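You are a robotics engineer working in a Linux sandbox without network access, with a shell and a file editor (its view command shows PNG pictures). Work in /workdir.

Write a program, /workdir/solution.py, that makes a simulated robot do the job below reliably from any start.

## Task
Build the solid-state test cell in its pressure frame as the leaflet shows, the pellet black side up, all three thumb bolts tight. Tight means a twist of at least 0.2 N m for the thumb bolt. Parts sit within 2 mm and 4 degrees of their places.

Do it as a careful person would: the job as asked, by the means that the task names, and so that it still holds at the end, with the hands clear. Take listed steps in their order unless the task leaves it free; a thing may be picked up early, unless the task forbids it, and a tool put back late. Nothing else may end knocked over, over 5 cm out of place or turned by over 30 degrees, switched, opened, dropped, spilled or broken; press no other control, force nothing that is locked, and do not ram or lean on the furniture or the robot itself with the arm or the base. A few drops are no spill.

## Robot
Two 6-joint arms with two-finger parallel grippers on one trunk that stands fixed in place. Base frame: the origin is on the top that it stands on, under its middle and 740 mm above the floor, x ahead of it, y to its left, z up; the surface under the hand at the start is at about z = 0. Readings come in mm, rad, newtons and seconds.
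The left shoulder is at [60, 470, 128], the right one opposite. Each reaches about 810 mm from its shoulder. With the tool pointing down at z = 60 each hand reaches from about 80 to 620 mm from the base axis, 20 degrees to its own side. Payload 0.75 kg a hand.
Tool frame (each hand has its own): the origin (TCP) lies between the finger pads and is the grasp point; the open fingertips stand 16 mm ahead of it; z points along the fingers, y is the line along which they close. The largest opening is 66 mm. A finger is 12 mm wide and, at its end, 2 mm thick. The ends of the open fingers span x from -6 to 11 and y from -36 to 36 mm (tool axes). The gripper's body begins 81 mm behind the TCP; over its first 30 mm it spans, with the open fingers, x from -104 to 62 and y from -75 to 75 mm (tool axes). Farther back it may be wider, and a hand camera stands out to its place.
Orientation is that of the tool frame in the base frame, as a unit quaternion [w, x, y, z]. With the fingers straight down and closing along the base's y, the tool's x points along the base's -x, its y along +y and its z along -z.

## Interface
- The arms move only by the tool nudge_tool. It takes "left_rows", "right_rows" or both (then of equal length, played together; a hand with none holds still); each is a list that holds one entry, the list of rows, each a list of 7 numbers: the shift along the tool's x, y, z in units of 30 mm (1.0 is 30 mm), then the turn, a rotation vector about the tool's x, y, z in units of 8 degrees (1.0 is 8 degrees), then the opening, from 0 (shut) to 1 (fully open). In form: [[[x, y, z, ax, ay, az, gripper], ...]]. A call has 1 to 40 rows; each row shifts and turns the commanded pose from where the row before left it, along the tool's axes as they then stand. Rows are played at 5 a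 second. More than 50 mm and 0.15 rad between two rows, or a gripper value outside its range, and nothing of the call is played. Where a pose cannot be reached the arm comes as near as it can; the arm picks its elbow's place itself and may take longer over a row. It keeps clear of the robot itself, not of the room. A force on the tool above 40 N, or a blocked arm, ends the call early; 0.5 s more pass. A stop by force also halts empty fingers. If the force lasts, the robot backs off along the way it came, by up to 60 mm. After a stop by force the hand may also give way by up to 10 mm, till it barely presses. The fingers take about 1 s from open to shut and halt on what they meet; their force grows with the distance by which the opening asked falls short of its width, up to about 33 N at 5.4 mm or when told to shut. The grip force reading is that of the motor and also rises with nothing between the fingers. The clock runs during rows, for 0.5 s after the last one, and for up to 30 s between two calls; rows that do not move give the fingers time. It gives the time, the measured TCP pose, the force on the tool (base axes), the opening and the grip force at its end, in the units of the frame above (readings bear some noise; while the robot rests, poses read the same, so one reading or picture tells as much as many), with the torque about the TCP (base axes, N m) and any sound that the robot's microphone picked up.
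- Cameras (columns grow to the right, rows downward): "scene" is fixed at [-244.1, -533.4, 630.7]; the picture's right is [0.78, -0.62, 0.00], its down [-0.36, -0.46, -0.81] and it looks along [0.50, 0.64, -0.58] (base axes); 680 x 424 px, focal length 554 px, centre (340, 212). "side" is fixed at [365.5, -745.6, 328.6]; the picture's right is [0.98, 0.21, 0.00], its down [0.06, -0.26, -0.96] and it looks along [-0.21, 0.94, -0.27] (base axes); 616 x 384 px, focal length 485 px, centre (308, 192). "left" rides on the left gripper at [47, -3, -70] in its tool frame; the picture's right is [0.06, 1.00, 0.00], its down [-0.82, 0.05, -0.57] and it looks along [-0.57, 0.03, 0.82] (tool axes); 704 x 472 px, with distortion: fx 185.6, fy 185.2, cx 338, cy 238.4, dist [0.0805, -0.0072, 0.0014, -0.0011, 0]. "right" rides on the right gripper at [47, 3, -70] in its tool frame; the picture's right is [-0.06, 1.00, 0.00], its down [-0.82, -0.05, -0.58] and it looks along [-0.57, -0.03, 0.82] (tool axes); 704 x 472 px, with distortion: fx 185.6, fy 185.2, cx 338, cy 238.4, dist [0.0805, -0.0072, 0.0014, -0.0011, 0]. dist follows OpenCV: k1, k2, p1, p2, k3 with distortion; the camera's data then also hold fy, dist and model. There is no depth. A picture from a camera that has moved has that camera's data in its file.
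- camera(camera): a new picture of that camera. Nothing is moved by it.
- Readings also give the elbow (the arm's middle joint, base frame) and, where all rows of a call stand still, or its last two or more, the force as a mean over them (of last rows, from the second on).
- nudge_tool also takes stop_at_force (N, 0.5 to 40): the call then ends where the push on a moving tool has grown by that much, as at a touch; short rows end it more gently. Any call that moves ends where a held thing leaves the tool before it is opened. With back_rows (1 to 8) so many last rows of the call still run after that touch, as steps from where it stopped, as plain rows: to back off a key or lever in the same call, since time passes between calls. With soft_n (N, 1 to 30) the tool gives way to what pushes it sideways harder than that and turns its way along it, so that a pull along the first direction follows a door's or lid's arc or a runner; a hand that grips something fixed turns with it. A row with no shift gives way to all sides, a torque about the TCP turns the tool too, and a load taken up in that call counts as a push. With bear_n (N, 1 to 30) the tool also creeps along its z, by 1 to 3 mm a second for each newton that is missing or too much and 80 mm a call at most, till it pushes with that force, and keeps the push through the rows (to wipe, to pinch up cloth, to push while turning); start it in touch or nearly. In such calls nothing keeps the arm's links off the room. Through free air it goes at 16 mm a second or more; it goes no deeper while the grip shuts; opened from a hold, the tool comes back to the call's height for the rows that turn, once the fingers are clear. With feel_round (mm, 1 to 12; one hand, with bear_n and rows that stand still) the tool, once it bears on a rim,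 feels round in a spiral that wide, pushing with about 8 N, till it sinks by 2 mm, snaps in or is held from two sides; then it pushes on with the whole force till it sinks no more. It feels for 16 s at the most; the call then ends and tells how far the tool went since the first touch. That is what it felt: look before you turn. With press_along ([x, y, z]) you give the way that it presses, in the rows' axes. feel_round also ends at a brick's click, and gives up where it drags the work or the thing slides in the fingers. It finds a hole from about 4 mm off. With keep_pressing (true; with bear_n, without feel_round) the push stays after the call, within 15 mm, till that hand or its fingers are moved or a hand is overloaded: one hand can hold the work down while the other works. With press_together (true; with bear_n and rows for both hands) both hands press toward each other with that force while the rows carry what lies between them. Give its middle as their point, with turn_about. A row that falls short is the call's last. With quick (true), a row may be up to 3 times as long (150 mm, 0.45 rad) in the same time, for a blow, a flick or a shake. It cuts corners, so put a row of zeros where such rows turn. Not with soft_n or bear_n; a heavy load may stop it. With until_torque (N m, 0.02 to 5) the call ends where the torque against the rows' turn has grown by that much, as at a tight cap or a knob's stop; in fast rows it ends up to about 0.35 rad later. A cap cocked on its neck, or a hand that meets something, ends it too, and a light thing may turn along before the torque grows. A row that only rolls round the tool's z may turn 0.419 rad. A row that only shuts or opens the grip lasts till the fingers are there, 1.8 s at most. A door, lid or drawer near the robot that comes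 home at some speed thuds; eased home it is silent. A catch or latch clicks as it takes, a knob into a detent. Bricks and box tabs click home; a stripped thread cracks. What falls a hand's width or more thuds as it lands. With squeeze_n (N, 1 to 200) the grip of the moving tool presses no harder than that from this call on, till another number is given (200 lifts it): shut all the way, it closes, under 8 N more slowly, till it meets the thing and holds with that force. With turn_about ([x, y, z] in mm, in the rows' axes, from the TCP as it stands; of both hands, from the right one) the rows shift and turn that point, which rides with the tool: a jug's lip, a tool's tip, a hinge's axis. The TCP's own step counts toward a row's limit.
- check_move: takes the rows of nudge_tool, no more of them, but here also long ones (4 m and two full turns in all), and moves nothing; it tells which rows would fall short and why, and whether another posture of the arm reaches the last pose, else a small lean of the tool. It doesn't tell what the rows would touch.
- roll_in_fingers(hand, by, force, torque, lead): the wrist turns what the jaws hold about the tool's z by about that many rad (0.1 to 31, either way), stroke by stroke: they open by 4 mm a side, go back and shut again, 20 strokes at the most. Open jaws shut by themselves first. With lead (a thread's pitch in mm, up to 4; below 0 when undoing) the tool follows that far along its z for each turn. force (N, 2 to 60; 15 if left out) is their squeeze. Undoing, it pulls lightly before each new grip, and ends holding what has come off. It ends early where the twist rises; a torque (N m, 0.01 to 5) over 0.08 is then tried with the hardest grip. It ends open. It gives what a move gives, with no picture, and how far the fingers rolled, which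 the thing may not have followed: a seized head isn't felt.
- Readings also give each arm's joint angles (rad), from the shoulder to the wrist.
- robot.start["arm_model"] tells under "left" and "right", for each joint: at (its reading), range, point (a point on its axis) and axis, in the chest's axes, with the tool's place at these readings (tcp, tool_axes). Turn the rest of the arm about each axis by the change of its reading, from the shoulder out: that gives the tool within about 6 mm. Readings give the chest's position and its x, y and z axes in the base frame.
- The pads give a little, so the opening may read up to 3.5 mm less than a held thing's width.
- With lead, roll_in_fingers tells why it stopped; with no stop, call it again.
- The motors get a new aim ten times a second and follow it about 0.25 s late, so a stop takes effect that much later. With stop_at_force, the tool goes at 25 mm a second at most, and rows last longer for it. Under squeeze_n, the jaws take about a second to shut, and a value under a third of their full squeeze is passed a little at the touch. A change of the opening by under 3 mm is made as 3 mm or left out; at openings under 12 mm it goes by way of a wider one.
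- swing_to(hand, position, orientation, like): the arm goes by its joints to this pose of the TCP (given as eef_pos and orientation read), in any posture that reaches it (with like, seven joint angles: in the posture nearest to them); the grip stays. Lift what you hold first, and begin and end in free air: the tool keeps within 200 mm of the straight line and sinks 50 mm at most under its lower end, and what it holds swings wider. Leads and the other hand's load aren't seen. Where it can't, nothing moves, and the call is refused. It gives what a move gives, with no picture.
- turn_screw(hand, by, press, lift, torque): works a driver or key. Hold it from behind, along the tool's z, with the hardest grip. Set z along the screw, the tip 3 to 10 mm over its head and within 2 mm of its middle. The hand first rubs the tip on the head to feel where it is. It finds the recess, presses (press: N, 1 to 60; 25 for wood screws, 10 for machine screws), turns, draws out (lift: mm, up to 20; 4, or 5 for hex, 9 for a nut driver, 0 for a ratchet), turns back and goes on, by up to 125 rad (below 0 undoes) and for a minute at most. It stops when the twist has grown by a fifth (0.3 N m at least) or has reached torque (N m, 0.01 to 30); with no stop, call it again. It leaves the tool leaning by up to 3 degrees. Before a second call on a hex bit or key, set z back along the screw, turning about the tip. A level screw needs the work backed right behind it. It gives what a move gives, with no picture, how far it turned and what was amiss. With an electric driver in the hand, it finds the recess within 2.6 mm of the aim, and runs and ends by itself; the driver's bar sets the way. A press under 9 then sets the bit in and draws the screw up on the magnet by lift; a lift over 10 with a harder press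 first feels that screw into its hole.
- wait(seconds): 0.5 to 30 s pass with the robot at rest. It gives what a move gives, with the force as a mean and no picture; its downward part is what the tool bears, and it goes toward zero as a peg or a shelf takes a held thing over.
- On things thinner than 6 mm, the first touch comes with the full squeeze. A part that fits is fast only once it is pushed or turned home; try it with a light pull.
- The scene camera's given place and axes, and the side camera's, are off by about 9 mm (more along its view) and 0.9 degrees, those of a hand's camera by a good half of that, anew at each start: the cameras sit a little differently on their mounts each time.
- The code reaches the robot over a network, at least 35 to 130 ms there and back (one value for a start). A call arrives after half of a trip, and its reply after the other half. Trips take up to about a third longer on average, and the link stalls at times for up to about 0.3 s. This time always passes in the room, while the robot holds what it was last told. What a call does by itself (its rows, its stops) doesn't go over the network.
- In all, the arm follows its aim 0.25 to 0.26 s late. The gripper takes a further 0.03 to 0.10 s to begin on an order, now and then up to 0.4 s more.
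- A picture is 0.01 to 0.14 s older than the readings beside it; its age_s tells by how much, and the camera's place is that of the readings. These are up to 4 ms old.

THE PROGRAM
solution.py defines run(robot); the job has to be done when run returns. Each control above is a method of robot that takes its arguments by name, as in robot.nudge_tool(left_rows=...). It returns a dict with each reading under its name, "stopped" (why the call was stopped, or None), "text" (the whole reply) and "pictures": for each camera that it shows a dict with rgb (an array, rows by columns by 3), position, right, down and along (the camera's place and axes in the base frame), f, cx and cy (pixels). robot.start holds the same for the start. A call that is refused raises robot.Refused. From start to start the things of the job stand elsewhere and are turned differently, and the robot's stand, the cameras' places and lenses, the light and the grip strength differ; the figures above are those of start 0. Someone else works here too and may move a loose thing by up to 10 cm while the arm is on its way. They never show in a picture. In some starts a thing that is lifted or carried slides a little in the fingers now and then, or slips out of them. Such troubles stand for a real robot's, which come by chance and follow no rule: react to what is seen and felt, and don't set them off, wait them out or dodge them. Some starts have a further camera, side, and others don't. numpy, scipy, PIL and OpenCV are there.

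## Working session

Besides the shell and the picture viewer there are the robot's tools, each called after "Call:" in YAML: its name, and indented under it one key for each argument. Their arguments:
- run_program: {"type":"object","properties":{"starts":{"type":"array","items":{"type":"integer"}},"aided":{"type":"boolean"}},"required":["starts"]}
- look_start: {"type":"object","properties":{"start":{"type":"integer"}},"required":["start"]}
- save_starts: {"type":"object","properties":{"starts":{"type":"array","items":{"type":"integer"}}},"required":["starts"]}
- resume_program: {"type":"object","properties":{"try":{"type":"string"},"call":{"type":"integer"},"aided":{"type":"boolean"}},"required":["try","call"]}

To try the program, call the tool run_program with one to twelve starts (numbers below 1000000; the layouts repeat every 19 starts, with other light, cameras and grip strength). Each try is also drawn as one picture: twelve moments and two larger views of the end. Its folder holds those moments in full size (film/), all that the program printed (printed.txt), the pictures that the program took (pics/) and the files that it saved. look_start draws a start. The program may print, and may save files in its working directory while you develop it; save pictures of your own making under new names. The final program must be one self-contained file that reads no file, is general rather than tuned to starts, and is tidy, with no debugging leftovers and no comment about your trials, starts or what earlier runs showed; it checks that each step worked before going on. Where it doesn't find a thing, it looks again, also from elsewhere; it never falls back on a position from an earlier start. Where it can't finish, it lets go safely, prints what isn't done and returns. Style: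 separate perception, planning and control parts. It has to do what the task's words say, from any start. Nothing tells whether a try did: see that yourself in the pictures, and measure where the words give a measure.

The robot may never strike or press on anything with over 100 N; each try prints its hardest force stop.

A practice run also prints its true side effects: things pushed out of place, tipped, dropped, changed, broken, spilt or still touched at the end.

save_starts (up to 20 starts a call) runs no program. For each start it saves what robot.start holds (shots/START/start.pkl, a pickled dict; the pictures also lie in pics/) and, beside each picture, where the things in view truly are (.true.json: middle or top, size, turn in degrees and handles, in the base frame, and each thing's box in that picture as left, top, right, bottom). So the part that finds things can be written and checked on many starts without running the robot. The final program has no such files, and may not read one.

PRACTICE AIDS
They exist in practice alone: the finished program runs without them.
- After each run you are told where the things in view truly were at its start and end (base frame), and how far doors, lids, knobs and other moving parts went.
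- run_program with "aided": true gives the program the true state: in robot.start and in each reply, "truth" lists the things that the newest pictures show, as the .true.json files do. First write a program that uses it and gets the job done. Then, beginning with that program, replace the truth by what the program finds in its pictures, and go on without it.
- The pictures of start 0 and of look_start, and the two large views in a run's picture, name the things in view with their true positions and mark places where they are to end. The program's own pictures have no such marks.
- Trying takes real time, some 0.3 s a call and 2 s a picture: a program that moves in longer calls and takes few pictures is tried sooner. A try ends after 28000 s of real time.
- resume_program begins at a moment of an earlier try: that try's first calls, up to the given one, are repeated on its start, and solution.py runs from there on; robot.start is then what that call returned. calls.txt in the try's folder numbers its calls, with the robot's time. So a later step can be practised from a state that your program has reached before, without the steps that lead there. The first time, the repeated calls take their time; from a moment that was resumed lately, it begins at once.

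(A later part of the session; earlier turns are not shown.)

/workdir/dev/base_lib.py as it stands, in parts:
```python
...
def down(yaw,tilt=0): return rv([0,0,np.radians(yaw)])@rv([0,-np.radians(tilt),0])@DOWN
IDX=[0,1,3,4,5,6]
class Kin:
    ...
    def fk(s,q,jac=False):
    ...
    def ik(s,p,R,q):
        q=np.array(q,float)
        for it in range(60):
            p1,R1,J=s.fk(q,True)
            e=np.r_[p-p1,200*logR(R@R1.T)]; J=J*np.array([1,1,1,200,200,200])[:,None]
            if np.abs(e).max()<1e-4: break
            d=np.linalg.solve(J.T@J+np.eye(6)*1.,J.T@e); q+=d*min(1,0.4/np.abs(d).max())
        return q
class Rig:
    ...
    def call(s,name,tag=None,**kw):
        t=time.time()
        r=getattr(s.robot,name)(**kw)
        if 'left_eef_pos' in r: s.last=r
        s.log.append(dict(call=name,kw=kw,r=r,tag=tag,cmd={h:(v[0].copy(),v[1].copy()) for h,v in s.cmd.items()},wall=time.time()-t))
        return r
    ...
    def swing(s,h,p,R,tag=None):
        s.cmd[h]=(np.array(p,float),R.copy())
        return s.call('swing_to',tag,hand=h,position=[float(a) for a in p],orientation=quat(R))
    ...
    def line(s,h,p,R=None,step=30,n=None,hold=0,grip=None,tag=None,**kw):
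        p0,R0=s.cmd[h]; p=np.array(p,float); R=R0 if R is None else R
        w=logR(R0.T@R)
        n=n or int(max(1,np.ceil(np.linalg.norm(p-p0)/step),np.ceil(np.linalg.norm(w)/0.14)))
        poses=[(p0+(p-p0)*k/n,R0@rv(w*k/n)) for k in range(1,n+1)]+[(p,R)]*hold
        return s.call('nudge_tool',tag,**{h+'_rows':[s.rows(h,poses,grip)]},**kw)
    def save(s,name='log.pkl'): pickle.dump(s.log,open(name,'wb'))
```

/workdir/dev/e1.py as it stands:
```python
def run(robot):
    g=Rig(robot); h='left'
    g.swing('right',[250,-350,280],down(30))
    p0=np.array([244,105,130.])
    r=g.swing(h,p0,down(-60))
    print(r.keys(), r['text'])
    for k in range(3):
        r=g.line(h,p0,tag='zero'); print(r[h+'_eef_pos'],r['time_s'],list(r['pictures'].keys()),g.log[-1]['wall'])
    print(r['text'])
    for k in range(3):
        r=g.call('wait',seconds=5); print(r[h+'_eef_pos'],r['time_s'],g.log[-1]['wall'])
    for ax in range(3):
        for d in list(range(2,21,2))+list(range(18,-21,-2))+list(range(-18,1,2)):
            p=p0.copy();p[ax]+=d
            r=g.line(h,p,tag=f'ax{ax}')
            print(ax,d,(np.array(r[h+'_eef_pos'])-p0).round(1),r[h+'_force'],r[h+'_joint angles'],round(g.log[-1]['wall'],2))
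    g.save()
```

```bash
cd /workdir; python3 -c "import matplotlib; print(matplotlib.__version__)"; pip list 2>/dev/null | head -40; cat > dev/an1.py <<'EOF'
import sys; sys.path.insert(0,'dev')
from base_lib import *
L=pickle.load(open('runs/004_start0/log.pkl','rb'))
k=Kin(L[0]['r']['arm_model']['left'])
np.set_printoptions(linewidth=200,suppress=True)
for e in L[2:]:
    r=e['r'];q=np.array(r['left_joint angles'])[IDX]
    p,R=k.fk(q)
    qc=k.ik(*e['cmd']['left'],q)
    T=2*np.pi/4096
    print(e['tag'],(p-r['left_eef_pos']).round(1),(q/T).round(1),((qc-q)/T).round(1))
EOF
python3 dev/an1.py
```

```text
None [-0.4 -0.  -0.1] [ 720.3  137.6 1065.2   -1.3  851.4   43. ] [-0.7 -3.3  0.   1.2 -2.3 -6.6]
zero [-0.5 -0.   0.2] [ 720.3  137.6 1065.2   -1.3  851.4   43. ] [-0.7 -3.3  0.   1.2 -2.3 -6.6]
zero [-0.5 -0.1  0.4] [ 720.3  137.6 1065.2   -1.3  851.4   43. ] [-0.7 -3.3  0.   1.2 -2.3 -6.6]
zero [-0.3  0.3 -0.6] [ 720.3  138.9 1065.9   -1.3  851.4   43. ] [-0.7 -4.6 -0.6  1.2 -2.3 -6.6]
None [-0.2 -0.1  0.1] [ 720.3  138.9 1067.2    0.   850.1   38.5] [-0.7 -4.6 -2.  -0.1 -1.  -2.1]
None [-0.5 -0.1 -0.4] [ 720.3  140.2 1068.5    0.   848.8   38.5] [-0.7 -5.9 -3.3 -0.1  0.3 -2.1]
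None [ 0.5 -0.2  0.1] [ 719.   140.2 1068.5    0.   848.8   38.5] [ 0.6 -5.9 -3.3 -0.1  0.3 -2.1]
ax0 [ 0.2  0.3 -0.4] [ 719.   140.2 1069.8    0.   848.8   35.2] [-2.3 -4.  -7.2 -0.1  1.1 -1.7]
ax0 [-0.3  0.2 -0.1] [ 717.1  140.8 1069.8    0.   848.8   33.2] [-3.2 -2.8 -9.9 -0.1  1.9 -2.5]
ax0 [ 0.1 -0.5  0.6] [ 715.8  142.1 1068.5    0.   848.8   30.6] [ -4.7  -2.2 -11.3  -0.1   2.7  -2.7]
ax0 [0.  0.5 0. ] [ 712.5  144.7 1067.2    0.   851.4   27.4] [ -4.2  -2.9 -12.7  -0.1   0.9  -2.3]
ax0 [ 0.3 -0.2  0.4] [ 709.9  146.7 1065.2    0.   851.4   24.8] [ -4.4  -2.9 -13.6  -0.1   1.7  -2.5]
ax0 [ 0.6 -0.1  0.1] [ 705.4  149.3 1061.3    0.   852.    21.5] [ -2.6  -3.5 -12.5  -0.1   1.9  -2. ]
ax0 [-0.1  0.6 -0.2] [ 704.1  149.9 1060.6    0.   853.3   19.6] [ -4.1  -2.2 -14.6  -0.1   1.4  -2.8]
ax0 [ 0.2  0.1 -0.2] [ 700.8  153.8 1054.8    0.   854.6   16.9] [ -3.6  -4.1 -11.6  -0.1   1.   -2.9]
ax0 [ 0.4 -0.2  0.4] [ 697.5  154.5 1052.2    0.   855.3   13.7] [ -3.   -2.7 -11.9  -0.1   1.2  -2.4]
ax0 [ 0.5 -0.1 -0.1] [ 694.9  157.1 1050.2    0.   855.3   11.1] [ -3.2  -3.3 -12.9  -0.1   2.1  -2.5]
ax0 [ 0.3 -0.  -0.2] [ 694.9  157.1 1050.2    0.   855.3   11.1] [ -0.4  -5.3 -10.   -0.1   1.2   0.2]
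ax0 [ 0.2  0.1 -0.2] [ 694.9  157.1 1050.2    0.   855.3   11.1] [ 2.3 -7.3 -7.1 -0.1  0.4  2.9]
ax0 [-0.1 -0.  -0.2] [ 694.9  157.1 1050.2    1.3  855.3   12.4] [ 5.1 -9.3 -4.2 -1.4 -0.5  4.4]
ax0 [-0.6 -0.1  0.1] [ 698.8  157.1 1050.2    1.3  854.6   16.9] [  3.9 -11.3  -1.4  -1.4  -0.7   2.6]
ax0 [-0.  -0.1 -0.1] [ 699.5  157.1 1051.5    1.3  853.3   18.3] [  6.  -13.3   0.1  -1.4  -0.3   4. ]
ax0 [-0.5 -0.3 -0.1] [ 703.4  157.1 1056.7    1.3  851.4   21.5] [  4.9 -15.2  -2.3  -1.4   0.9   3.6]
ax0 [ 0.1  0.  -0.2] [ 705.4  157.1 1058.     1.3  851.4   24.1] [  5.8 -17.2  -0.9  -1.4   0.1   3.8]
ax0 [ 0.1  0.1 -0.3] [ 708.6  157.1 1059.3    1.3  851.4   27.4] [  5.3 -19.1   0.5  -1.4  -0.7   3.3]
ax0 [-0.4  0.1  0.2] [ 712.5  153.8 1063.9    1.3  850.1   30.6] [  4.2 -17.7  -1.3  -1.4  -0.2   2.9]
ax0 [-0.4  0.1 -0.1] [ 714.5  152.5 1065.2    1.3  850.1   33.2] [  5.1 -18.3   0.   -1.4  -1.    3.1]
ax0 [-0.3 -0.1 -0.1] [ 717.1  149.9 1068.5    1.3  848.8   36.5] [  5.4 -17.5  -0.6  -1.4  -0.5   2.7]
ax0 [-0.4 -0.3 -0. ] [ 720.3  148.  1071.7    1.3  847.5   38.5] [  5.  -17.4  -1.3  -1.4   0.1   3.6]
ax0 [-0.6  0.3  0.3] [ 723.6  146.7 1074.3    1.3  846.8   42.4] [  4.6 -17.9  -1.3  -1.4  -0.    2.6]
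ax0 [-0.7  0.   0.1] [ 726.2  145.4 1075.     1.3  846.8   43. ] [  4.9 -18.4   0.5  -1.4  -0.7   4.8]
ax0 [-0.3 -0.  -0.1] [ 729.5  142.1 1079.5    1.3  845.5   46.9] [  4.5 -17.   -1.5  -1.3  -0.2   3.8]
ax0 [-0.1 -0.2  0.7] [ 731.4  140.8 1080.8    1.3  844.2   48.9] [  5.5 -17.4  -0.4  -1.3   0.4   4.8]
ax0 [ 0.1 -0.5 -0. ] [ 734.7  138.9 1084.1    1.3  842.9   53.5] [  5.2 -17.2  -1.2  -1.3   1.    3.2]
ax0 [-0.7  0.1 -0.1] [ 737.3  136.2 1088.     1.3  842.3   56.1] [  5.5 -16.3  -2.7  -1.3   1.    3.5]
ax0 [ 0.   0.5 -0.4] [ 739.3  135.6 1090.     1.3  842.3   58. ] [  6.5 -17.4  -2.2  -1.3   0.3   4.5]
ax0 [-0.2 -0.5  0.6] [ 743.2  131.7 1091.3    1.3  840.9   61.3] [  5.5 -15.2  -1.2  -1.3   1.    4.2]
ax0 [-0.3 -0.1 -0. ] [ 743.2  131.7 1092.6    1.3  840.9   61.3] [  2.6 -13.5  -4.8  -1.3   1.6   1.2]
ax0 [-0.5  0.3  0. ] [ 743.2  131.7 1092.6    1.3  842.3   61.3] [ -0.4 -11.8  -7.2  -1.3   1.   -1.7]
ax0 [-0.5  0.2 -0.1] [ 743.2  131.7 1092.6    1.3  842.9   59.3] [ -3.3 -10.   -9.6  -1.3   1.   -2.7]
ax0 [ 0.  -0.1  0.6] [ 740.6  131.7 1091.3    1.3  842.9   56.7] [ -3.6  -8.3 -10.8  -1.3   1.7  -3. ]
ax0 [0.1 0.4 0.2] [ 737.3  131.7 1091.3    1.3  842.9   53.5] [ -3.3  -6.5 -13.3  -1.3   2.5  -2.7]
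ax0 [-0.3 -0.   0.3] [ 734.7  131.7 1088.7    1.3  844.2   50.2] [ -3.6  -4.7 -13.2  -1.4   1.9  -2.3]
ax0 [-0.2 -0.1  0.4] [ 731.4  131.7 1086.7    1.3  844.2   46.9] [ -3.2  -2.9 -13.7  -1.4   2.6  -2. ]
ax0 [-0.7 -0.2 -0.1] [ 729.5  133.  1084.1    1.3  845.5   44.3] [ -4.1  -2.4 -13.7  -1.4   2.   -2.2]
ax0 [-0.2 -0.1  0.1] [ 726.2  134.3 1082.2    1.3  845.5   41.1] [ -3.8  -1.9 -14.3  -1.4   2.8  -1.8]
ax0 [-0.4  0.1 -0.5] [ 723.6  136.2 1080.8    1.3  846.8   38.5] [ -4.   -2.  -15.6  -1.4   2.2  -2.1]
ax1 [-0.1 -0.1  0.7] [ 722.3  136.2 1077.6    1.3  846.8   37.8] [-4.1 -5.7 -7.2 -1.4  0.7 -2.9]
ax1 [-0.   0.5  0.1] [ 719.   136.2 1078.9    1.3  846.8   35.2] [-2.3 -9.4 -3.3 -1.4 -0.8 -1.7]
ax1 [ 0.3 -0.3  0.5] [ 717.7  136.2 1080.8    1.3  845.5   33.9] [ -2.5 -13.   -0.1  -1.4  -0.9  -1.9]
ax1 [ 0.  -0.2  0.5] [ 717.1  136.2 1085.4    1.3  842.9   33.2] [ -3.3 -16.7   0.5  -1.4   0.2  -2.7]
ax1 [-0.1  0.2  0.2] [ 714.5  133.  1091.3    1.3  842.3   30.6] [ -2.2 -17.1  -0.3  -1.4  -0.6  -1.6]
ax1 [-0.2  0.2 -0.3] [ 713.2  131.  1095.8    1.3  840.9   28.7] [ -2.4 -18.8   0.2  -1.4  -0.7  -1.1]
ax1 [-0.1 -0.2  0.4] [ 713.2  125.2 1102.4    1.3  838.3   28.7] [ -3.9 -16.6  -1.3  -1.4   0.6  -2.7]
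ax1 [-0.3 -0.4  0.4] [ 712.5  122.6 1105.6    1.3  837.7   27.4] [ -4.8 -17.6   0.4  -1.4  -0.1  -2.9]
ax1 [ 0.2 -0.4  0.2] [ 708.6  118.6 1110.2    1.3  836.4   24.1] [ -2.5 -17.3   0.8  -1.4  -0.2  -1.2]
ax1 [ 0.2 -0.3  0.2] [ 708.   114.7 1116.1    1.3  835.1   22.8] [ -3.4 -17.   -0.2  -1.4  -0.2  -1.4]
ax1 [-0.  -0.  -0.3] [ 708.   114.7 1117.4    1.3  835.1   22.8] [ -1.8 -13.4  -6.4  -1.4   1.1   0.1]
ax1 [-0.1  0.2 -0.2] [ 708.   114.7 1117.4    1.3  836.4   22.8] [ -0.3  -9.8 -11.3  -1.4   1.2   1.7]
ax1 [-0.4  0.2 -0.4] [ 708.   114.7 1114.1    1.3  837.7   22.8] [  1.3  -6.1 -13.1  -1.4   1.2   3.2]
ax1 [-0.2  0.  -0.2] [ 708.   114.7 1109.5    1.3  838.3   24.1] [  2.8  -2.5 -13.5  -1.4   2.    3.4]
ax1 [0.1 0.1 0.1] [ 708.   118.6 1102.4    1.3  840.9   24.8] [  4.3  -2.8 -11.4  -1.4   0.8   4.3]
ax1 [ 0.2 -0.1  0.3] [ 708.6  122.6 1097.8    1.3  840.9   27.4] [  5.1  -3.  -11.9  -1.4   2.2   3.2]
ax1 [ 0.3 -0.1 -0.4] [ 709.9  126.5 1093.2    1.3  842.9   28.7] [  5.3  -3.3 -12.5  -1.4   1.7   3.3]
ax1 [-0.6  0.1 -0.8] [ 712.5  131.  1088.     1.3  844.2   30.6] [  4.2  -4.2 -12.4  -1.4   1.8   2.8]
ax1 [ 0.1 -0.3  0. ] [ 713.2  134.3 1082.2    1.3  845.5   31.9] [  5.   -3.7 -11.7  -1.4   2.    3. ]
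ax1 [ 0.4  0.2 -0. ] [ 714.5  135.6 1079.5    1.3  847.5   33.2] [  5.1  -1.3 -14.3  -1.4   1.6   3.1]
ax1 [-0.2  0.   0.4] [ 715.8  140.8 1071.7    1.3  850.1   33.9] [  5.2  -2.8 -11.8  -1.4   0.5   3.9]
ax1 [0.  0.  0.2] [ 717.1  144.7 1067.2    1.3  851.4   36.5] [  5.4  -3.  -12.5  -1.4   0.8   2.7]
ax1 [ 0.3 -0.  -0. ] [ 717.7  148.  1062.6    1.3  852.    37.8] [  6.1  -2.6 -13.2  -1.4   1.7   2.8]
ax1 [ 0.1 -0.   0.1] [ 720.3  152.5 1056.7    1.3  853.3   38.5] [  4.9  -3.4 -12.7  -1.4   2.    3.6]
ax1 [-0.  -0.1 -0. ] [ 721.7  155.8 1051.5    1.3  855.3   39.8] [  5.   -2.9 -12.9  -1.4   1.7   3.6]
ax1 [ 0.1 -0.4  0.4] [ 722.3  159.1 1046.9    1.3  855.3   41.1] [  5.7  -2.4 -13.8  -1.4   3.4   3.7]
ax1 [-0.1  0.5 -0.3] [ 723.6  163.  1042.4    1.3  857.9   42.4] [  5.7  -2.5 -14.7  -1.4   2.5   3.8]
ax1 [-0.5 -0.2  0.1] [ 726.2  166.2 1036.5    1.3  859.9   43. ] [  4.5  -2.  -14.3  -1.3   2.2   4.4]
ax1 [ 0.  -0.  -0.1] [ 726.9  170.8 1030.7    1.3  861.2   44.3] [  5.2  -2.8 -14.   -1.3   2.7   4.5]
ax1 [ 0.  -0.1  0.5] [ 728.2  172.8 1026.1    1.3  862.5   46.9] [  5.2  -0.9 -15.   -1.3   3.1   3.2]
ax1 [-0.1  0.2 -0.5] [ 728.2  174.1 1026.1    1.3  862.5   46.9] [ 3.9 -6.  -9.4 -1.3  1.4  1.9]
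ax1 [ 0.   0.1 -0.4] [ 728.2  174.1 1026.1    1.3  861.2   46.9] [ 2.5 -9.8 -3.9 -1.3  0.9  0.5]
ax1 [ 0.1 -0.2 -0.1] [ 728.2  174.1 1028.7    1.3  859.9   46.9] [  1.2 -13.6  -1.   -1.4   0.5  -0.8]
ax1 [ 0.4 -0.2  0.8] [ 728.2  172.8 1035.2    1.3  857.9   46.9] [ -0.2 -16.1  -2.   -1.4   0.8  -2.2]
ax1 [ 0.2 -0.2  0.4] [ 728.2  170.8 1039.8    1.3  856.6   46.9] [ -1.5 -17.9  -1.2  -1.4   0.4  -3.5]
ax1 [-0.   0.5 -0.7] [ 728.2  167.5 1046.9    1.3  854.6   45.6] [ -2.9 -18.4  -3.   -1.4   0.7  -3.6]
ax1 [-0.2  0.  -0. ] [ 728.2  163.6 1051.5    1.3  853.3   43. ] [ -4.3 -18.2  -2.2  -1.4   0.4  -2.4]
ax1 [ 0.2 -0.2  0.6] [ 726.9  159.1 1056.1    1.3  851.4   42.4] [ -4.4 -17.4  -1.4  -1.4   0.8  -3.1]
ax1 [-0.1 -0.2 -0. ] [ 726.2  155.8 1061.3    1.3  850.1   41.1] [ -5.2 -17.8  -1.3  -1.4   0.5  -3.3]
ax1 [-0.1 -0.6  0.5] [ 723.6  151.2 1065.9    1.3  848.8   38.5] [ -4.  -17.   -0.6  -1.4   0.3  -2.1]
ax2 [-0.5 -0.1  0.2] [ 723.6  149.9 1067.2    1.3  850.1   38.5] [ -4.  -16.8  -4.9  -1.4   3.   -2.1]
ax2 [-0.2  0.1 -0.1] [ 723.6  149.3 1067.2    1.3  854.6   38.5] [ -4.  -17.3  -7.8  -1.4   2.5  -2.1]
ax2 [-0.4 -0.2 -0.4] [ 723.6  149.3 1067.2    1.3  856.6   38.5] [ -4.  -18.3 -10.8  -1.4   4.6  -2.1]
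ax2 [ 0.6  0.  -0.1] [ 722.3  148.  1065.9    1.3  862.5   38.5] [ -2.7 -18.1 -12.5  -1.4   2.8  -2.1]
ax2 [-0.1  0.6  0.2] [ 722.3  146.7 1063.9    1.3  867.    38.5] [ -2.7 -17.8 -13.5  -1.4   2.3  -2.1]
ax2 [ 0.2 -0.   0.2] [ 722.3  145.4 1059.3    1.3  871.6   38.5] [ -2.7 -17.5 -12.   -1.4   1.8  -2.1]
ax2 [0.1 0.2 0. ] [ 722.3  145.4 1056.7    1.3  874.8   38.5] [ -2.7 -18.5 -12.5  -1.4   2.6  -2.1]
ax2 [0.1 0.1 0.1] [ 722.3  142.1 1056.1    1.3  878.1   38.5] [ -2.7 -16.2 -15.   -1.4   3.4  -2.1]
ax2 [ 0.2 -0.1  0.3] [ 722.3  142.1 1051.5    1.3  882.7   38.5] [ -2.7 -17.1 -13.6  -1.4   2.9  -2.1]
ax2 [ 0.1  0.  -0.1] [ 722.3  142.1 1047.6    1.3  886.6   38.5] [ -2.7 -18.  -12.9  -1.4   3.1  -2.1]
ax2 [-0.1  0.1 -0.3] [ 722.3  140.8 1047.6    1.3  884.    38.5] [ -2.7 -15.8  -9.7  -1.4   1.6  -2.1]
ax2 [-0.  -0.2  0.3] [ 722.3  140.8 1046.9    1.3  880.7   38.5] [ -2.7 -14.9  -5.9  -1.4   0.8  -2.1]
ax2 [-0.3  0.  -0.2] [ 722.3  140.8 1047.6    1.3  877.5   38.5] [ -2.7 -13.9  -3.4  -1.4  -0.   -2.1]
ax2 [-0.3 -0.1 -0.3] [ 722.3  140.8 1048.9    1.3  873.5   38.5] [ -2.7 -13.   -1.6  -1.4  -0.2  -2.1]
ax2 [-0.3 -0.4 -0.1] [ 722.3  140.8 1050.2    1.3  870.3   37.8] [ -2.7 -11.9   0.2  -1.4  -1.   -1.4]
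ax2 [-0.3 -0.2  0.1] [ 722.3  140.2 1053.5    1.3  865.7   37.8] [ -2.7 -10.3  -0.1  -1.4  -0.5  -1.4]
ax2 [ 0.  -0.2  0.3] [ 721.7  140.2 1058.     1.3  861.2   37.8] [-2.  -9.2 -1.6 -1.4  0.  -1.4]
ax2 [-0.1 -0.1  0.2] [ 721.7  140.2 1059.3    1.3  857.9   37.8] [-2.  -8.1  0.  -1.4 -0.8 -1.4]
ax2 [ 0.  -0.1  0.2] [ 721.7  140.2 1062.6    1.3  853.3   37.8] [-2.  -7.  -0.3 -1.4 -0.2 -1.4]
ax2 [-0.1  0.   0. ] [ 721.7  140.2 1067.2    1.3  848.8   37.8] [-2.  -5.9 -2.  -1.4  0.3 -1.4]
ax2 [ 0.1 -0.3 -0.2] [ 721.7  140.8 1067.2    1.3  845.5   37.8] [-2.  -5.4  0.9 -1.4 -0.5 -1.4]
ax2 [ 0.  -0.1  0. ] [ 721.7  140.8 1071.7    1.3  840.9   37.8] [-2.  -4.2 -0.8 -1.4  0.1 -1.4]
ax2 [-0.3  0.2 -0.1] [ 721.7  140.8 1075.     1.3  837.7   37.8] [-2.  -3.  -1.2 -1.4 -0.7 -1.4]
ax2 [-0.  -0.2  0.5] [ 721.7  140.8 1077.6    1.3  833.8   37.8] [-2.  -1.8 -1.1 -1.4 -0.8 -1.4]
ax2 [-0.2 -0.4 -0.5] [ 721.7  144.7 1079.5    1.3  829.2   37.8] [-2.  -4.4 -0.3 -1.4 -0.3 -1.4]
ax2 [-0.6  0.3 -0.5] [ 721.7  144.7 1083.5    1.3  826.    37.8] [-2.  -3.2 -1.4 -1.4 -1.  -1.4]
ax2 [-0.1 -0.  -0.1] [ 721.7  145.4 1086.7    1.3  820.1   37.8] [-2.  -2.5 -2.  -1.4  0.9 -1.4]
ax2 [-0.4 -0.1  0.4] [ 721.7  146.7 1090.     1.3  815.5   37.8] [-2.  -2.5 -2.6 -1.4  1.4 -1.4]
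ax2 [-0.5  0.  -0.1] [ 721.7  149.3 1091.3    1.3  813.6   37.8] [-2.  -3.7 -1.3 -1.4 -0.6 -1.4]
ax2 [-0.3 -0.2 -0.4] [ 721.7  149.9 1094.5    1.3  809.    37.8] [-2.  -3.  -1.9 -1.4 -0.  -1.4]
ax2 [-0.4 -0.2 -0.2] [ 721.7  149.9 1094.5    1.3  810.3   37.8] [-2.  -4.4 -4.5 -1.4  2.7 -1.4]
ax2 [-0.5 -0.2  0.3] [ 721.7  149.9 1094.5    1.3  813.6   37.8] [-2.  -5.7 -7.2 -1.4  3.4 -1.4]
ax2 [-0.3 -0.3  0.1] [ 721.7  149.9 1094.5    1.3  816.8   37.8] [-2.  -7.1 -9.8 -1.4  4.1 -1.4]
ax2 [-0.4 -0.1 -0. ] [ 721.7  149.9 1094.5    1.3  821.4   37.8] [ -2.   -8.4 -12.5  -1.4   3.6  -1.4]
ax2 [-0.7  0.   0.1] [ 721.7  149.9 1093.2    1.3  826.    37.8] [ -2.   -9.6 -13.9  -1.4   3.   -1.4]
ax2 [ 0.3  0.  -0.1] [ 720.3  149.9 1090.     1.3  830.5   37.8] [ -0.7 -10.9 -13.4  -1.4   2.4  -1.4]
ax2 [ 0.3  0.1 -0.3] [ 720.3  149.9 1088.     1.3  833.8   37.8] [ -0.7 -12.1 -14.3  -1.4   3.2  -1.4]
ax2 [ 0.1 -0.2 -0.1] [ 720.3  149.9 1084.1    1.3  837.7   37.8] [ -0.7 -13.3 -13.2  -1.4   3.3  -1.4]
ax2 [0.  0.1 0.2] [ 720.3  149.3 1080.8    1.3  842.9   37.8] [ -0.7 -13.9 -12.8  -1.4   2.1  -1.4]
ax2 [ 0.  -0.1  0.1] [ 720.3  149.3 1079.5    1.3  846.8   37.8] [ -0.7 -15.  -14.3  -1.4   2.2  -1.4]Traceback (most recent call last):
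  File "<string>", line 1, in <module>
    import matplotlib; print(matplotlib.__version__)
    ^^^^^^^^^^^^^^^^^
ModuleNotFoundError: No module named 'matplotlib'
```

```bash
cd /workdir; cat > dev/e2.py <<'EOF'
def run(robot):
    g=Rig(robot)
    T={}
    for t in robot.start['truth']: T.setdefault(t['name'],[]).append(np.array(t['centre']))
    print(type(robot.start['truth']),robot.start['truth'][0])
    SH={'left':np.array([60,470.]),'right':np.array([60,-470.])}
    def nat(h,p): d=p[:2]-SH[h]; return np.degrees(np.arctan2(d[1],d[0]))
    def shot(h,p,R,tag,via=None):
        if via is not None:
            p0=g.cmd[h][0]
            if p0[2]<via: g.line(h,[p0[0],p0[1],via],step=45)
            g.line(h,[p[0],p[1],max(via,p[2])],R,step=45)
        g.line(h,p,R,step=45,hold=1)
        g.call('camera',tag,camera=h)
    g.swing('right',[250,-400,280],down(20))
    g.swing('left',[250,300,250],down(-40))
    h='left'
    for name,z in (('pressure frame base',75),('pressure frame base',130),('white insulator cup',70),('steel piston',80),('cell body',80),('brass piston',60),('cell pellet',65),('seal ring',65)):
        c=T[name][0]; y0=nat(h,c)
        for k,(dy,back) in enumerate(((-60,0),(0,-20),(60,10))):
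            yaw=y0+dy
            if name=='pressure frame base': yaw=(-10,40,90)[k]
            if name=='cell pellet' or name=='seal ring': yaw=(-120,-90,-150)[k]
            f=np.array([np.cos(np.radians(yaw)),np.sin(np.radians(yaw)),0])
            shot(h,np.r_[c[:2],z]-f*back,down(yaw),name,via=150 if k==0 else None)
    shot(h,[300,400,260],down(-15),'park',via=200)
    h='right'
    for name,z in (('steel jacket',70),('pressure plate',80),('black insulator cap',70),('spacer sleeve',160),('thumb bolt',170),('pressure frame base',150)):
        c=T[name][0]; y0=nat(h,c)
        for k in range(3):
            yaw={'steel jacket':(150,110,180),'pressure plate':(150,110,190),'black insulator cap':(-30,-90,-60)}.get(name,(0,60,120))[k]
            shot(h,np.r_[c[:2],z],down(yaw),name,via=200 if k==0 else None)
    g.save()
EOF
cat dev/base_lib.py dev/e2.py > solution.py
```

```text
(no output)
```

Call:
run_program:
  starts: [0]
  aided: true

```text
start 0: the program ran to its end; ended at 111 s after 116 calls; force stops 0; side effects: none; picture: runs/005_start0/film.png
truly, at the start (base frame, mm): pressure frame base middle [244.0, 105.0, 11.0], turned 1.0 degrees; white insulator cup middle [195.0, 322.0, 7.0], turned -180.0 degrees; steel piston middle [198.0, 261.0, 19.0], turned 146.0 degrees; seal ring middle [324.0, 256.0, 24.0], turned -91.0 degrees; cell body middle [-5.0, 295.0, 19.0], turned 170.0 degrees; steel jacket middle [136.0, -28.0, 12.0], turned 67.0 degrees; cell pellet middle [325.0, 300.0, 25.0], turned -91.0 degrees; seal ring middle [323.0, 210.0, 24.0], turned -91.0 degrees; brass piston middle [318.0, 545.0, 12.0], turned -144.0 degrees; black insulator cap middle [391.0, -222.0, 7.0], turned -67.0 degrees; pressure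 plate middle [111.0, -152.0, 14.0], turned -51.0 degrees; spacer sleeve middle [252.0, -25.0, 54.0], turned -87.0 degrees; spacer sleeve middle [255.0, -77.0, 54.0], turned -87.0 degrees; spacer sleeve middle [258.0, -129.0, 54.0], turned -87.0 degrees; thumb bolt middle [299.0, -23.0, 63.0], turned -87.0 degrees; thumb bolt middle [304.0, -76.0, 63.0], turned -87.0 degrees
truly, at the end (base frame, mm): pressure frame base middle [244.0, 105.0, 11.0], turned 0.0 degrees; white insulator cup middle [195.0, 322.0, 7.0], turned -180.0 degrees; steel piston middle [198.0, 261.0, 19.0], turned 146.0 degrees; seal ring middle [324.0, 256.0, 24.0], turned -91.0 degrees; cell body middle [-5.0, 295.0, 19.0], turned 170.0 degrees; steel jacket middle [132.0, -28.0, 12.0], turned 68.0 degrees; cell pellet middle [325.0, 300.0, 25.0], turned -91.0 degrees; seal ring middle [323.0, 210.0, 24.0], turned -91.0 degrees; brass piston middle [318.0, 545.0, 12.0], turned -144.0 degrees; black insulator cap middle [391.0, -222.0, 7.0], turned -67.0 degrees; pressure plate middle [111.0, -152.0, 14.0], turned -51.0 degrees; spacer sleeve middle [176.0, -20.0, 54.0], turned -11.0 degrees; spacer sleeve middle [228.0, -25.0, 54.0], turned -5.0 degrees; spacer sleeve middle [280.0, -29.0, 54.0], turned -2.0 degrees; thumb bolt middle [178.0, 28.0, 63.0], turned 5.0 degrees; thumb bolt middle [231.0, 25.0, 63.0], turned 29.0 degrees
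<class 'list'> {'name': 'pressure frame base', 'centre': [244.0, 105.0, 11.0], 'size': [124.0, 124.0, 21.0], 'yaw': 1.0, 'tilt': 0, 'foot_top_z': [0.0, 21.0]}
```

```bash
cd /workdir; cat > dev/an2.py <<'EOF'
import sys; sys.path.insert(0,'dev')
from base_lib import *
import cv2
L=pickle.load(open('runs/005_start0/log.pkl','rb'))
C=[e for e in L if e['call']=='camera']
print(C[0]['r'].keys(), C[0]['r']['truth'][:2])
ims=[]
for i,e in enumerate(C):
    h=e['kw']['camera'];im=e['r']['pictures'][h]['rgb'][:,:,::-1].copy()
    sl=[t['centre'] for t in e['r']['truth'] if t['name']=='spacer sleeve']
    print(i,h,e['tag'],sl[:1],round(e['wall'],1),end=' | ')
    im=im[:300,130:550].copy();cv2.putText(im,str(i),(5,290),0,0.8,(0,255,255),2);ims.append(im)
while len(ims)%12: ims.append(ims[0]*0)
for k in range(0,len(ims),12):
    cv2.imwrite(f'tmp/c{k//12}.png',np.vstack([np.hstack(ims[k+i:k+i+3]) for i in (0,3,6,9)]))
EOF
python3 dev/an2.py
```

```text
dict_keys(['stopped', 'text', 'taken', 'truth', 'pictures']) [{'name': 'pressure frame base', 'centre': [244.0, 105.0, 11.0], 'size': [124.0, 124.0, 21.0], 'yaw': 1.0, 'tilt': 0, 'foot_top_z': [0.0, 21.0]}, {'name': 'white insulator cup', 'centre': [195.0, 322.0, 7.0], 'size': [40.0, 40.0, 14.0], 'yaw': -180.0, 'tilt': 0, 'foot_top_z': [0.0, 14.0]}]
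0 left pressure frame base [[252.0, -25.0, 54.0]] 1.9 | 1 left pressure frame base [[252.0, -25.0, 54.0]] 1.2 | 2 left pressure frame base [[252.0, -25.0, 54.0]] 1.3 | 3 left pressure frame base [[252.0, -25.0, 54.0]] 1.3 | 4 left pressure frame base [[252.0, -25.0, 54.0]] 1.6 | 5 left pressure frame base [[252.0, -25.0, 54.0]] 1.2 | 6 left white insulator cup [[252.0, -25.0, 54.0]] 1.6 | 7 left white insulator cup [[252.0, -25.0, 54.0]] 1.3 | 8 left white insulator cup [[252.0, -25.0, 54.0]] 1.3 | 9 left steel piston [[252.0, -25.0, 54.0]] 1.2 | 10 left steel piston [[252.0, -25.0, 54.0]] 1.3 | 11 left steel piston [[252.0, -25.0, 54.0]] 1.6 | 12 left cell body [[252.0, -25.0, 54.0]] 1.3 | 13 left cell body [[257.0, -29.0, 54.0]] 1.4 | 14 left cell body [[249.0, -40.0, 54.0]] 1.8 | 15 left brass piston [[181.0, -20.0, 54.0]] 1.3 | 16 left brass piston [[181.0, -20.0, 54.0]] 1.2 | 17 left brass piston [[181.0, -20.0, 54.0]] 1.6 | 18 left cell pellet [[176.0, -20.0, 54.0]] 1.3 | 19 left cell pellet [[176.0, -20.0, 54.0]] 1.3 | 20 left cell pellet [[176.0, -20.0, 54.0]] 1.8 | 21 left seal ring [[176.0, -20.0, 54.0]] 1.3 | 22 left seal ring [[176.0, -20.0, 54.0]] 1.2 | 23 left seal ring [[176.0, -20.0, 54.0]] 1.2 | 24 left park [[176.0, -20.0, 54.0]] 1.2 | 25 right steel jacket [[176.0, -20.0, 54.0]] 1.4 | 26 right steel jacket [[176.0, -20.0, 54.0]] 1.3 | 27 right steel jacket [[176.0, -20.0, 54.0]] 2.3 | 28 right pressure plate [[176.0, -20.0, 54.0]] 1.4 | 29 right pressure plate [[176.0, -20.0, 54.0]] 1.3 | 30 right pressure plate [[176.0, -20.0, 54.0]] 1.3 | 31 right black insulator cap [[176.0, -20.0, 54.0]] 1.6 | 32 right black insulator cap [[176.0, -20.0, 54.0]] 1.9 | 33 right black insulator cap [[176.0, -20.0, 54.0]] 1.4 | 34 right spacer sleeve [[176.0, -20.0, 54.0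]] 1.8 | 35 right spacer sleeve [[176.0, -20.0, 54.0]] 1.3 | 36 right spacer sleeve [[176.0, -20.0, 54.0]] 1.3 | 37 right thumb bolt [[176.0, -20.0, 54.0]] 1.3 | 38 right thumb bolt [[176.0, -20.0, 54.0]] 1.7 | 39 right thumb bolt [[176.0, -20.0, 54.0]] 1.4 | 40 right pressure frame base [[176.0, -20.0, 54.0]] 1.4 | 41 right pressure frame base [[176.0, -20.0, 54.0]] 1.4 | 42 right pressure frame base [[176.0, -20.0, 54.0]] 1.7 | 
```

View /workdir/tmp/c0.png

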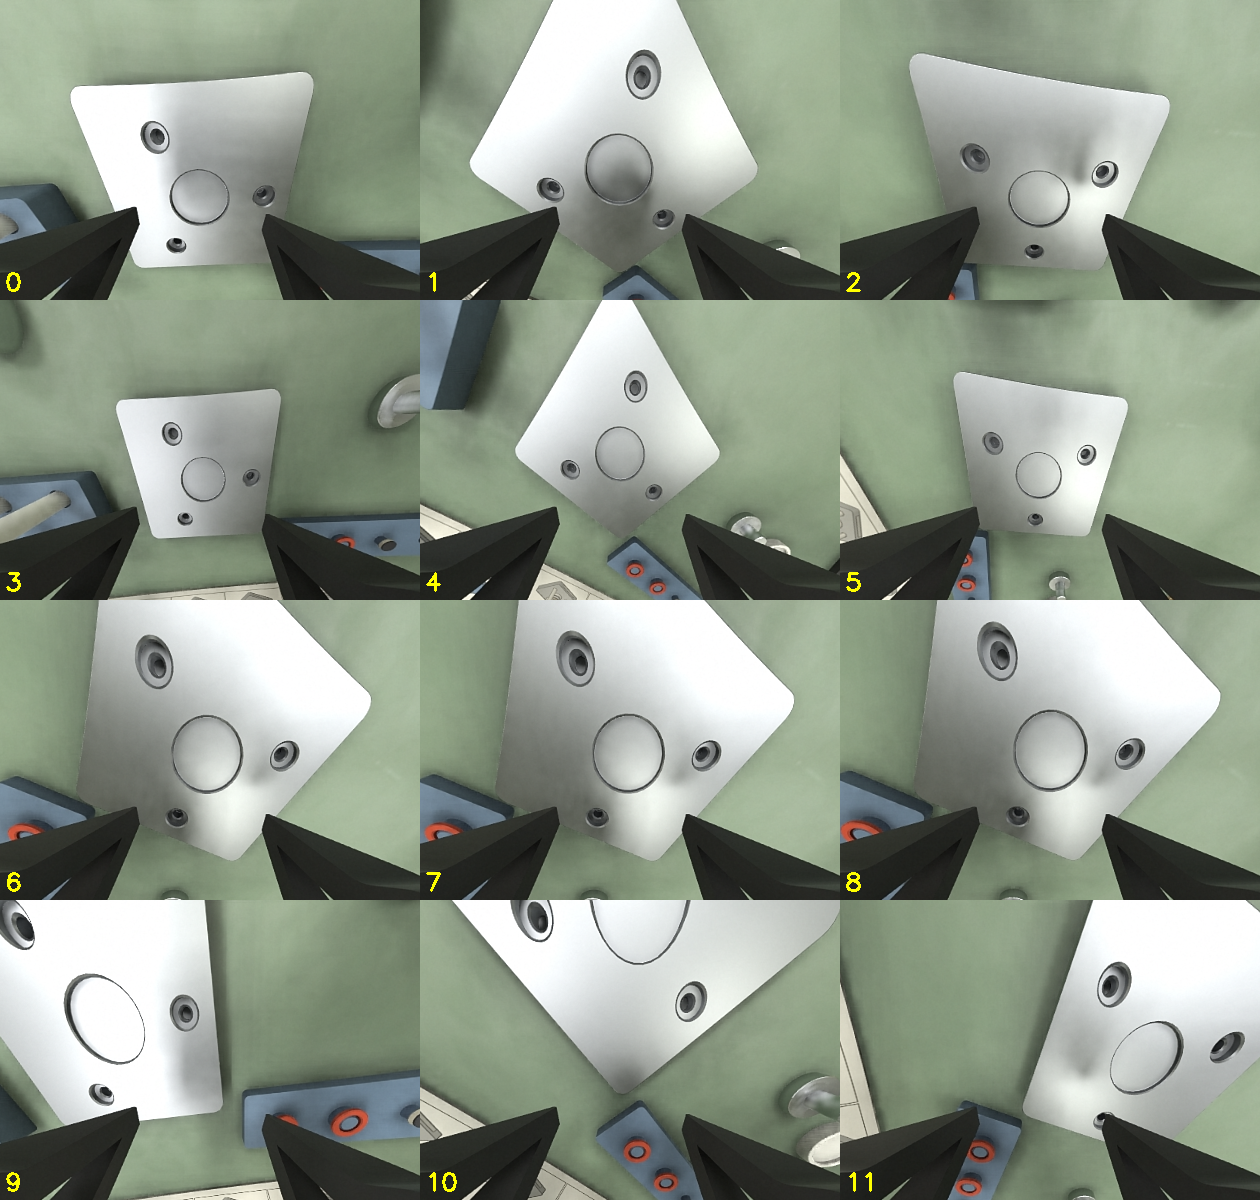

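View /workdir/tmp/c1.png

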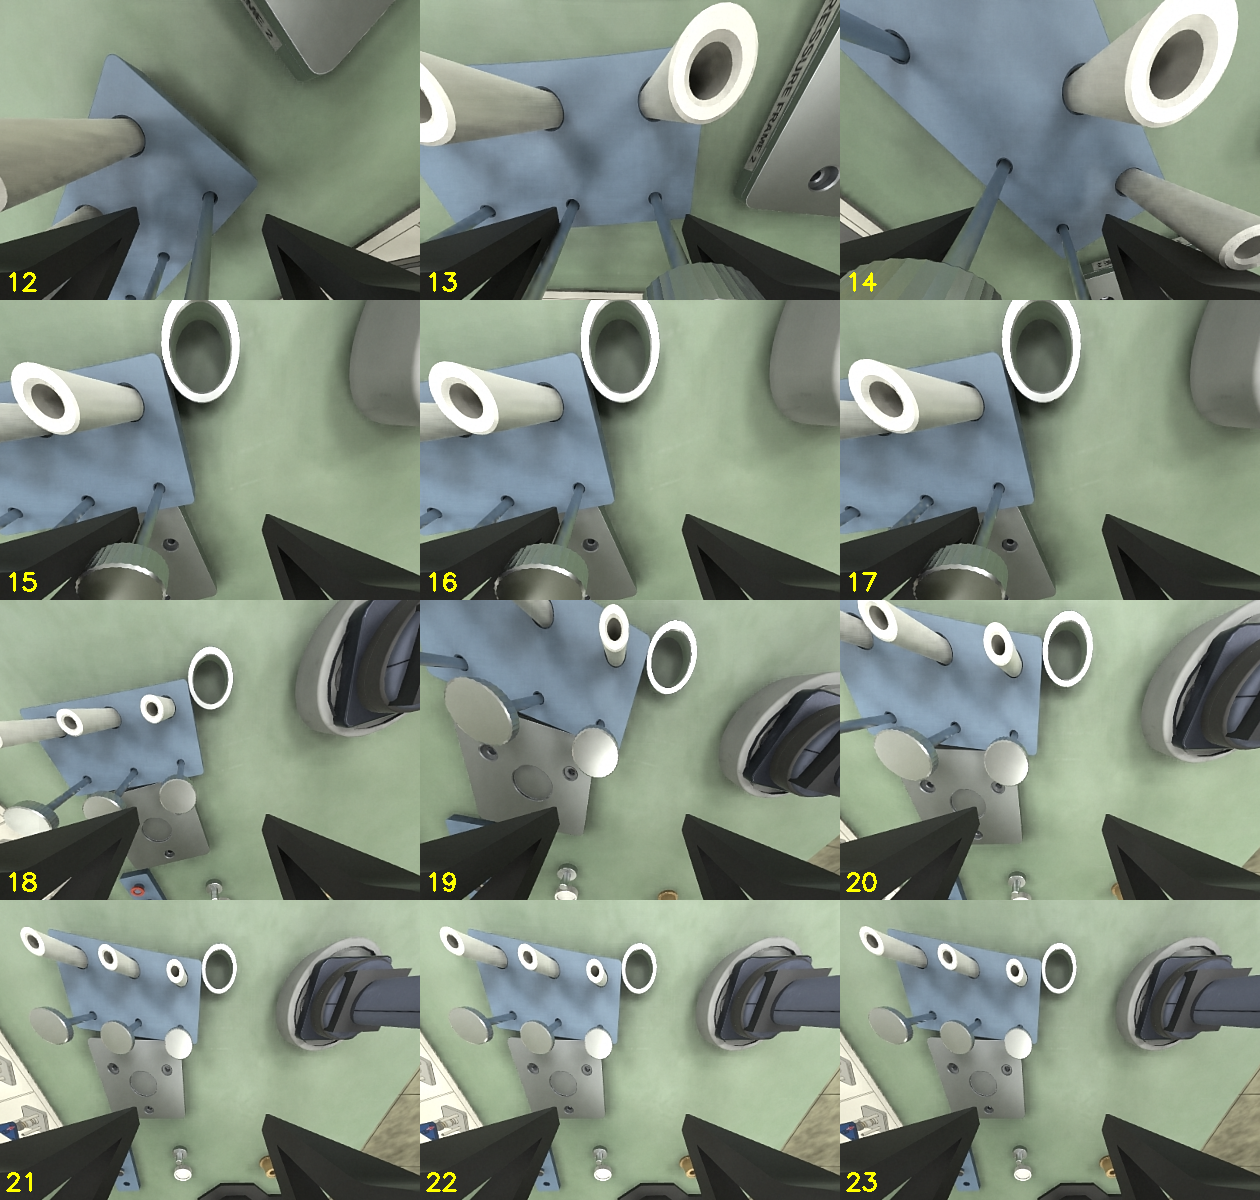

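View /workdir/tmp/c2.png

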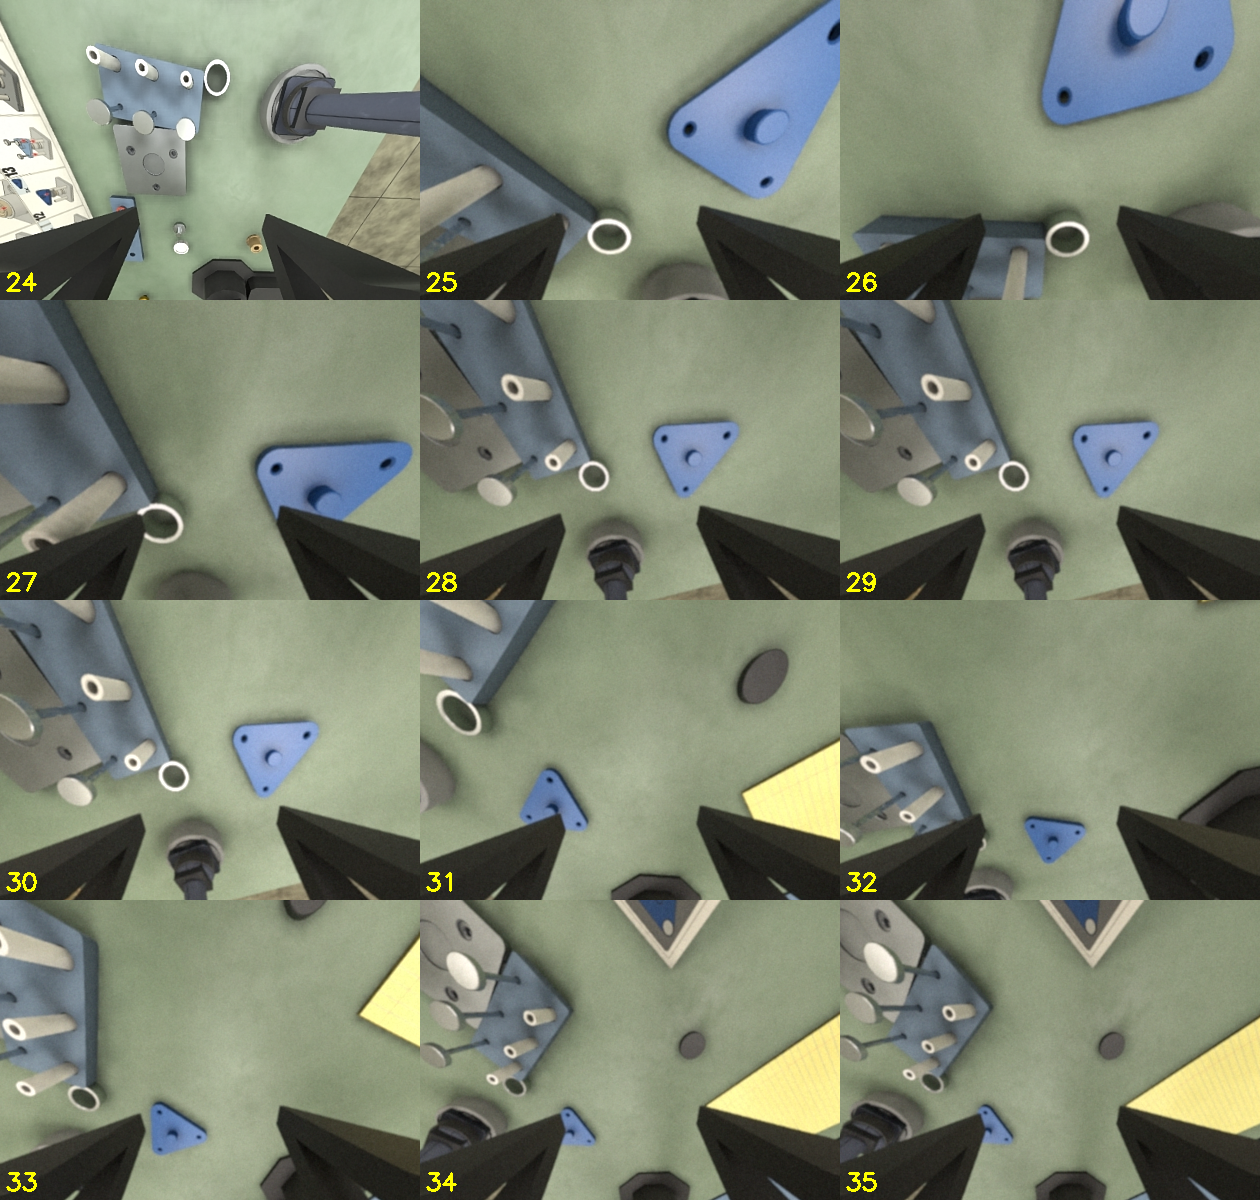

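```bash
cd /workdir; cat > dev/an2b.py <<'EOF'
import sys; sys.path.insert(0,'dev')
from base_lib import *
L=pickle.load(open('runs/005_start0/log.pkl','rb'))
std=('time_s','left_','right_','chest','taken','left joints','right joints')
for i,e in enumerate(L[:30]):
    r=e['r']
    if 'left_eef_pos' not in r or 'left' not in e.get('cmd',{}): continue
    print(i,e['call'],r['time_s'],e['cmd']['left'][0].round(),r['left_eef_pos'],r['left_joint angles'][6],r['stopped'],[l for l in r['text'].split('\n') if not l.startswith(std)])
EOF
python3 dev/an2b.py
```

```text
2 swing_to 3.0 [250. 300. 250.] [252.6, 299.7, 246.5] 0.04 None []
3 nudge_tool 4.6 [244. 105. 150.] [241.6, 111.7, 141.5] 0.923 None []
4 nudge_tool 5.8 [244. 105.  75.] [243.9, 106.8, 73.7] 0.929 None []
6 nudge_tool 8.0 [259. 118.  75.] [256.9, 118.2, 67.5] 1.747 None []
8 nudge_tool 10.3 [244.  95.  75.] [243.9, 101.8, 68.4] 2.679 None []
10 nudge_tool 11.3 [244.  95. 150.] [244.9, 100.3, 133.0] 2.681 None []
11 nudge_tool 14.5 [244. 105. 150.] [242.0, 104.6, 137.9] 0.935 None []
12 nudge_tool 15.4 [244. 105. 130.] [241.7, 105.1, 126.1] 0.932 None []
14 nudge_tool 17.7 [259. 118. 130.] [257.5, 117.3, 120.7] 1.74 None []
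16 nudge_tool 19.9 [244.  95. 130.] [243.8, 101.1, 122.3] 2.677 None []
18 nudge_tool 20.8 [244.  95. 150.] [244.4, 100.4, 134.5] 2.677 None []
19 nudge_tool 22.1 [195. 322. 150.] [236.2, 127.1, 139.4] 3.051 None ['left hand out of reach, approached as far as the arm can: row 4 (row 4: joint 6 at its end (1 is at the shoulder); short by 11.0 mm and 0.14 rad)']
20 nudge_tool 23.3 [195. 322.  70.] [235.6, 128.4, 68.0] 3.051 None []
22 nudge_tool 24.1 [208. 307.  70.] [236.1, 129.3, 66.7] 3.051 None ['left hand out of reach, approached as far as the arm can: row 1 (row 1: joint 6 at its end (1 is at the shoulder); short by 4.0 mm and 0.122 rad)']
24 nudge_tool 25.0 [185. 320.  70.] [236.2, 130.9, 65.4] 3.051 None ['left hand out of reach, approached as far as the arm can: row 1 (row 1: joint 6 at its end (1 is at the shoulder); short by 3.0 mm and 0.122 rad)']
26 nudge_tool 26.0 [185. 320. 150.] [237.6, 133.4, 133.7] 3.051 None []
27 nudge_tool 30.0 [198. 261. 150.] [291.4, 156.9, 141.6] 0.668 None []
28 nudge_tool 31.1 [198. 261.  80.] [293.7, 154.0, 76.7] 0.665 None []
```

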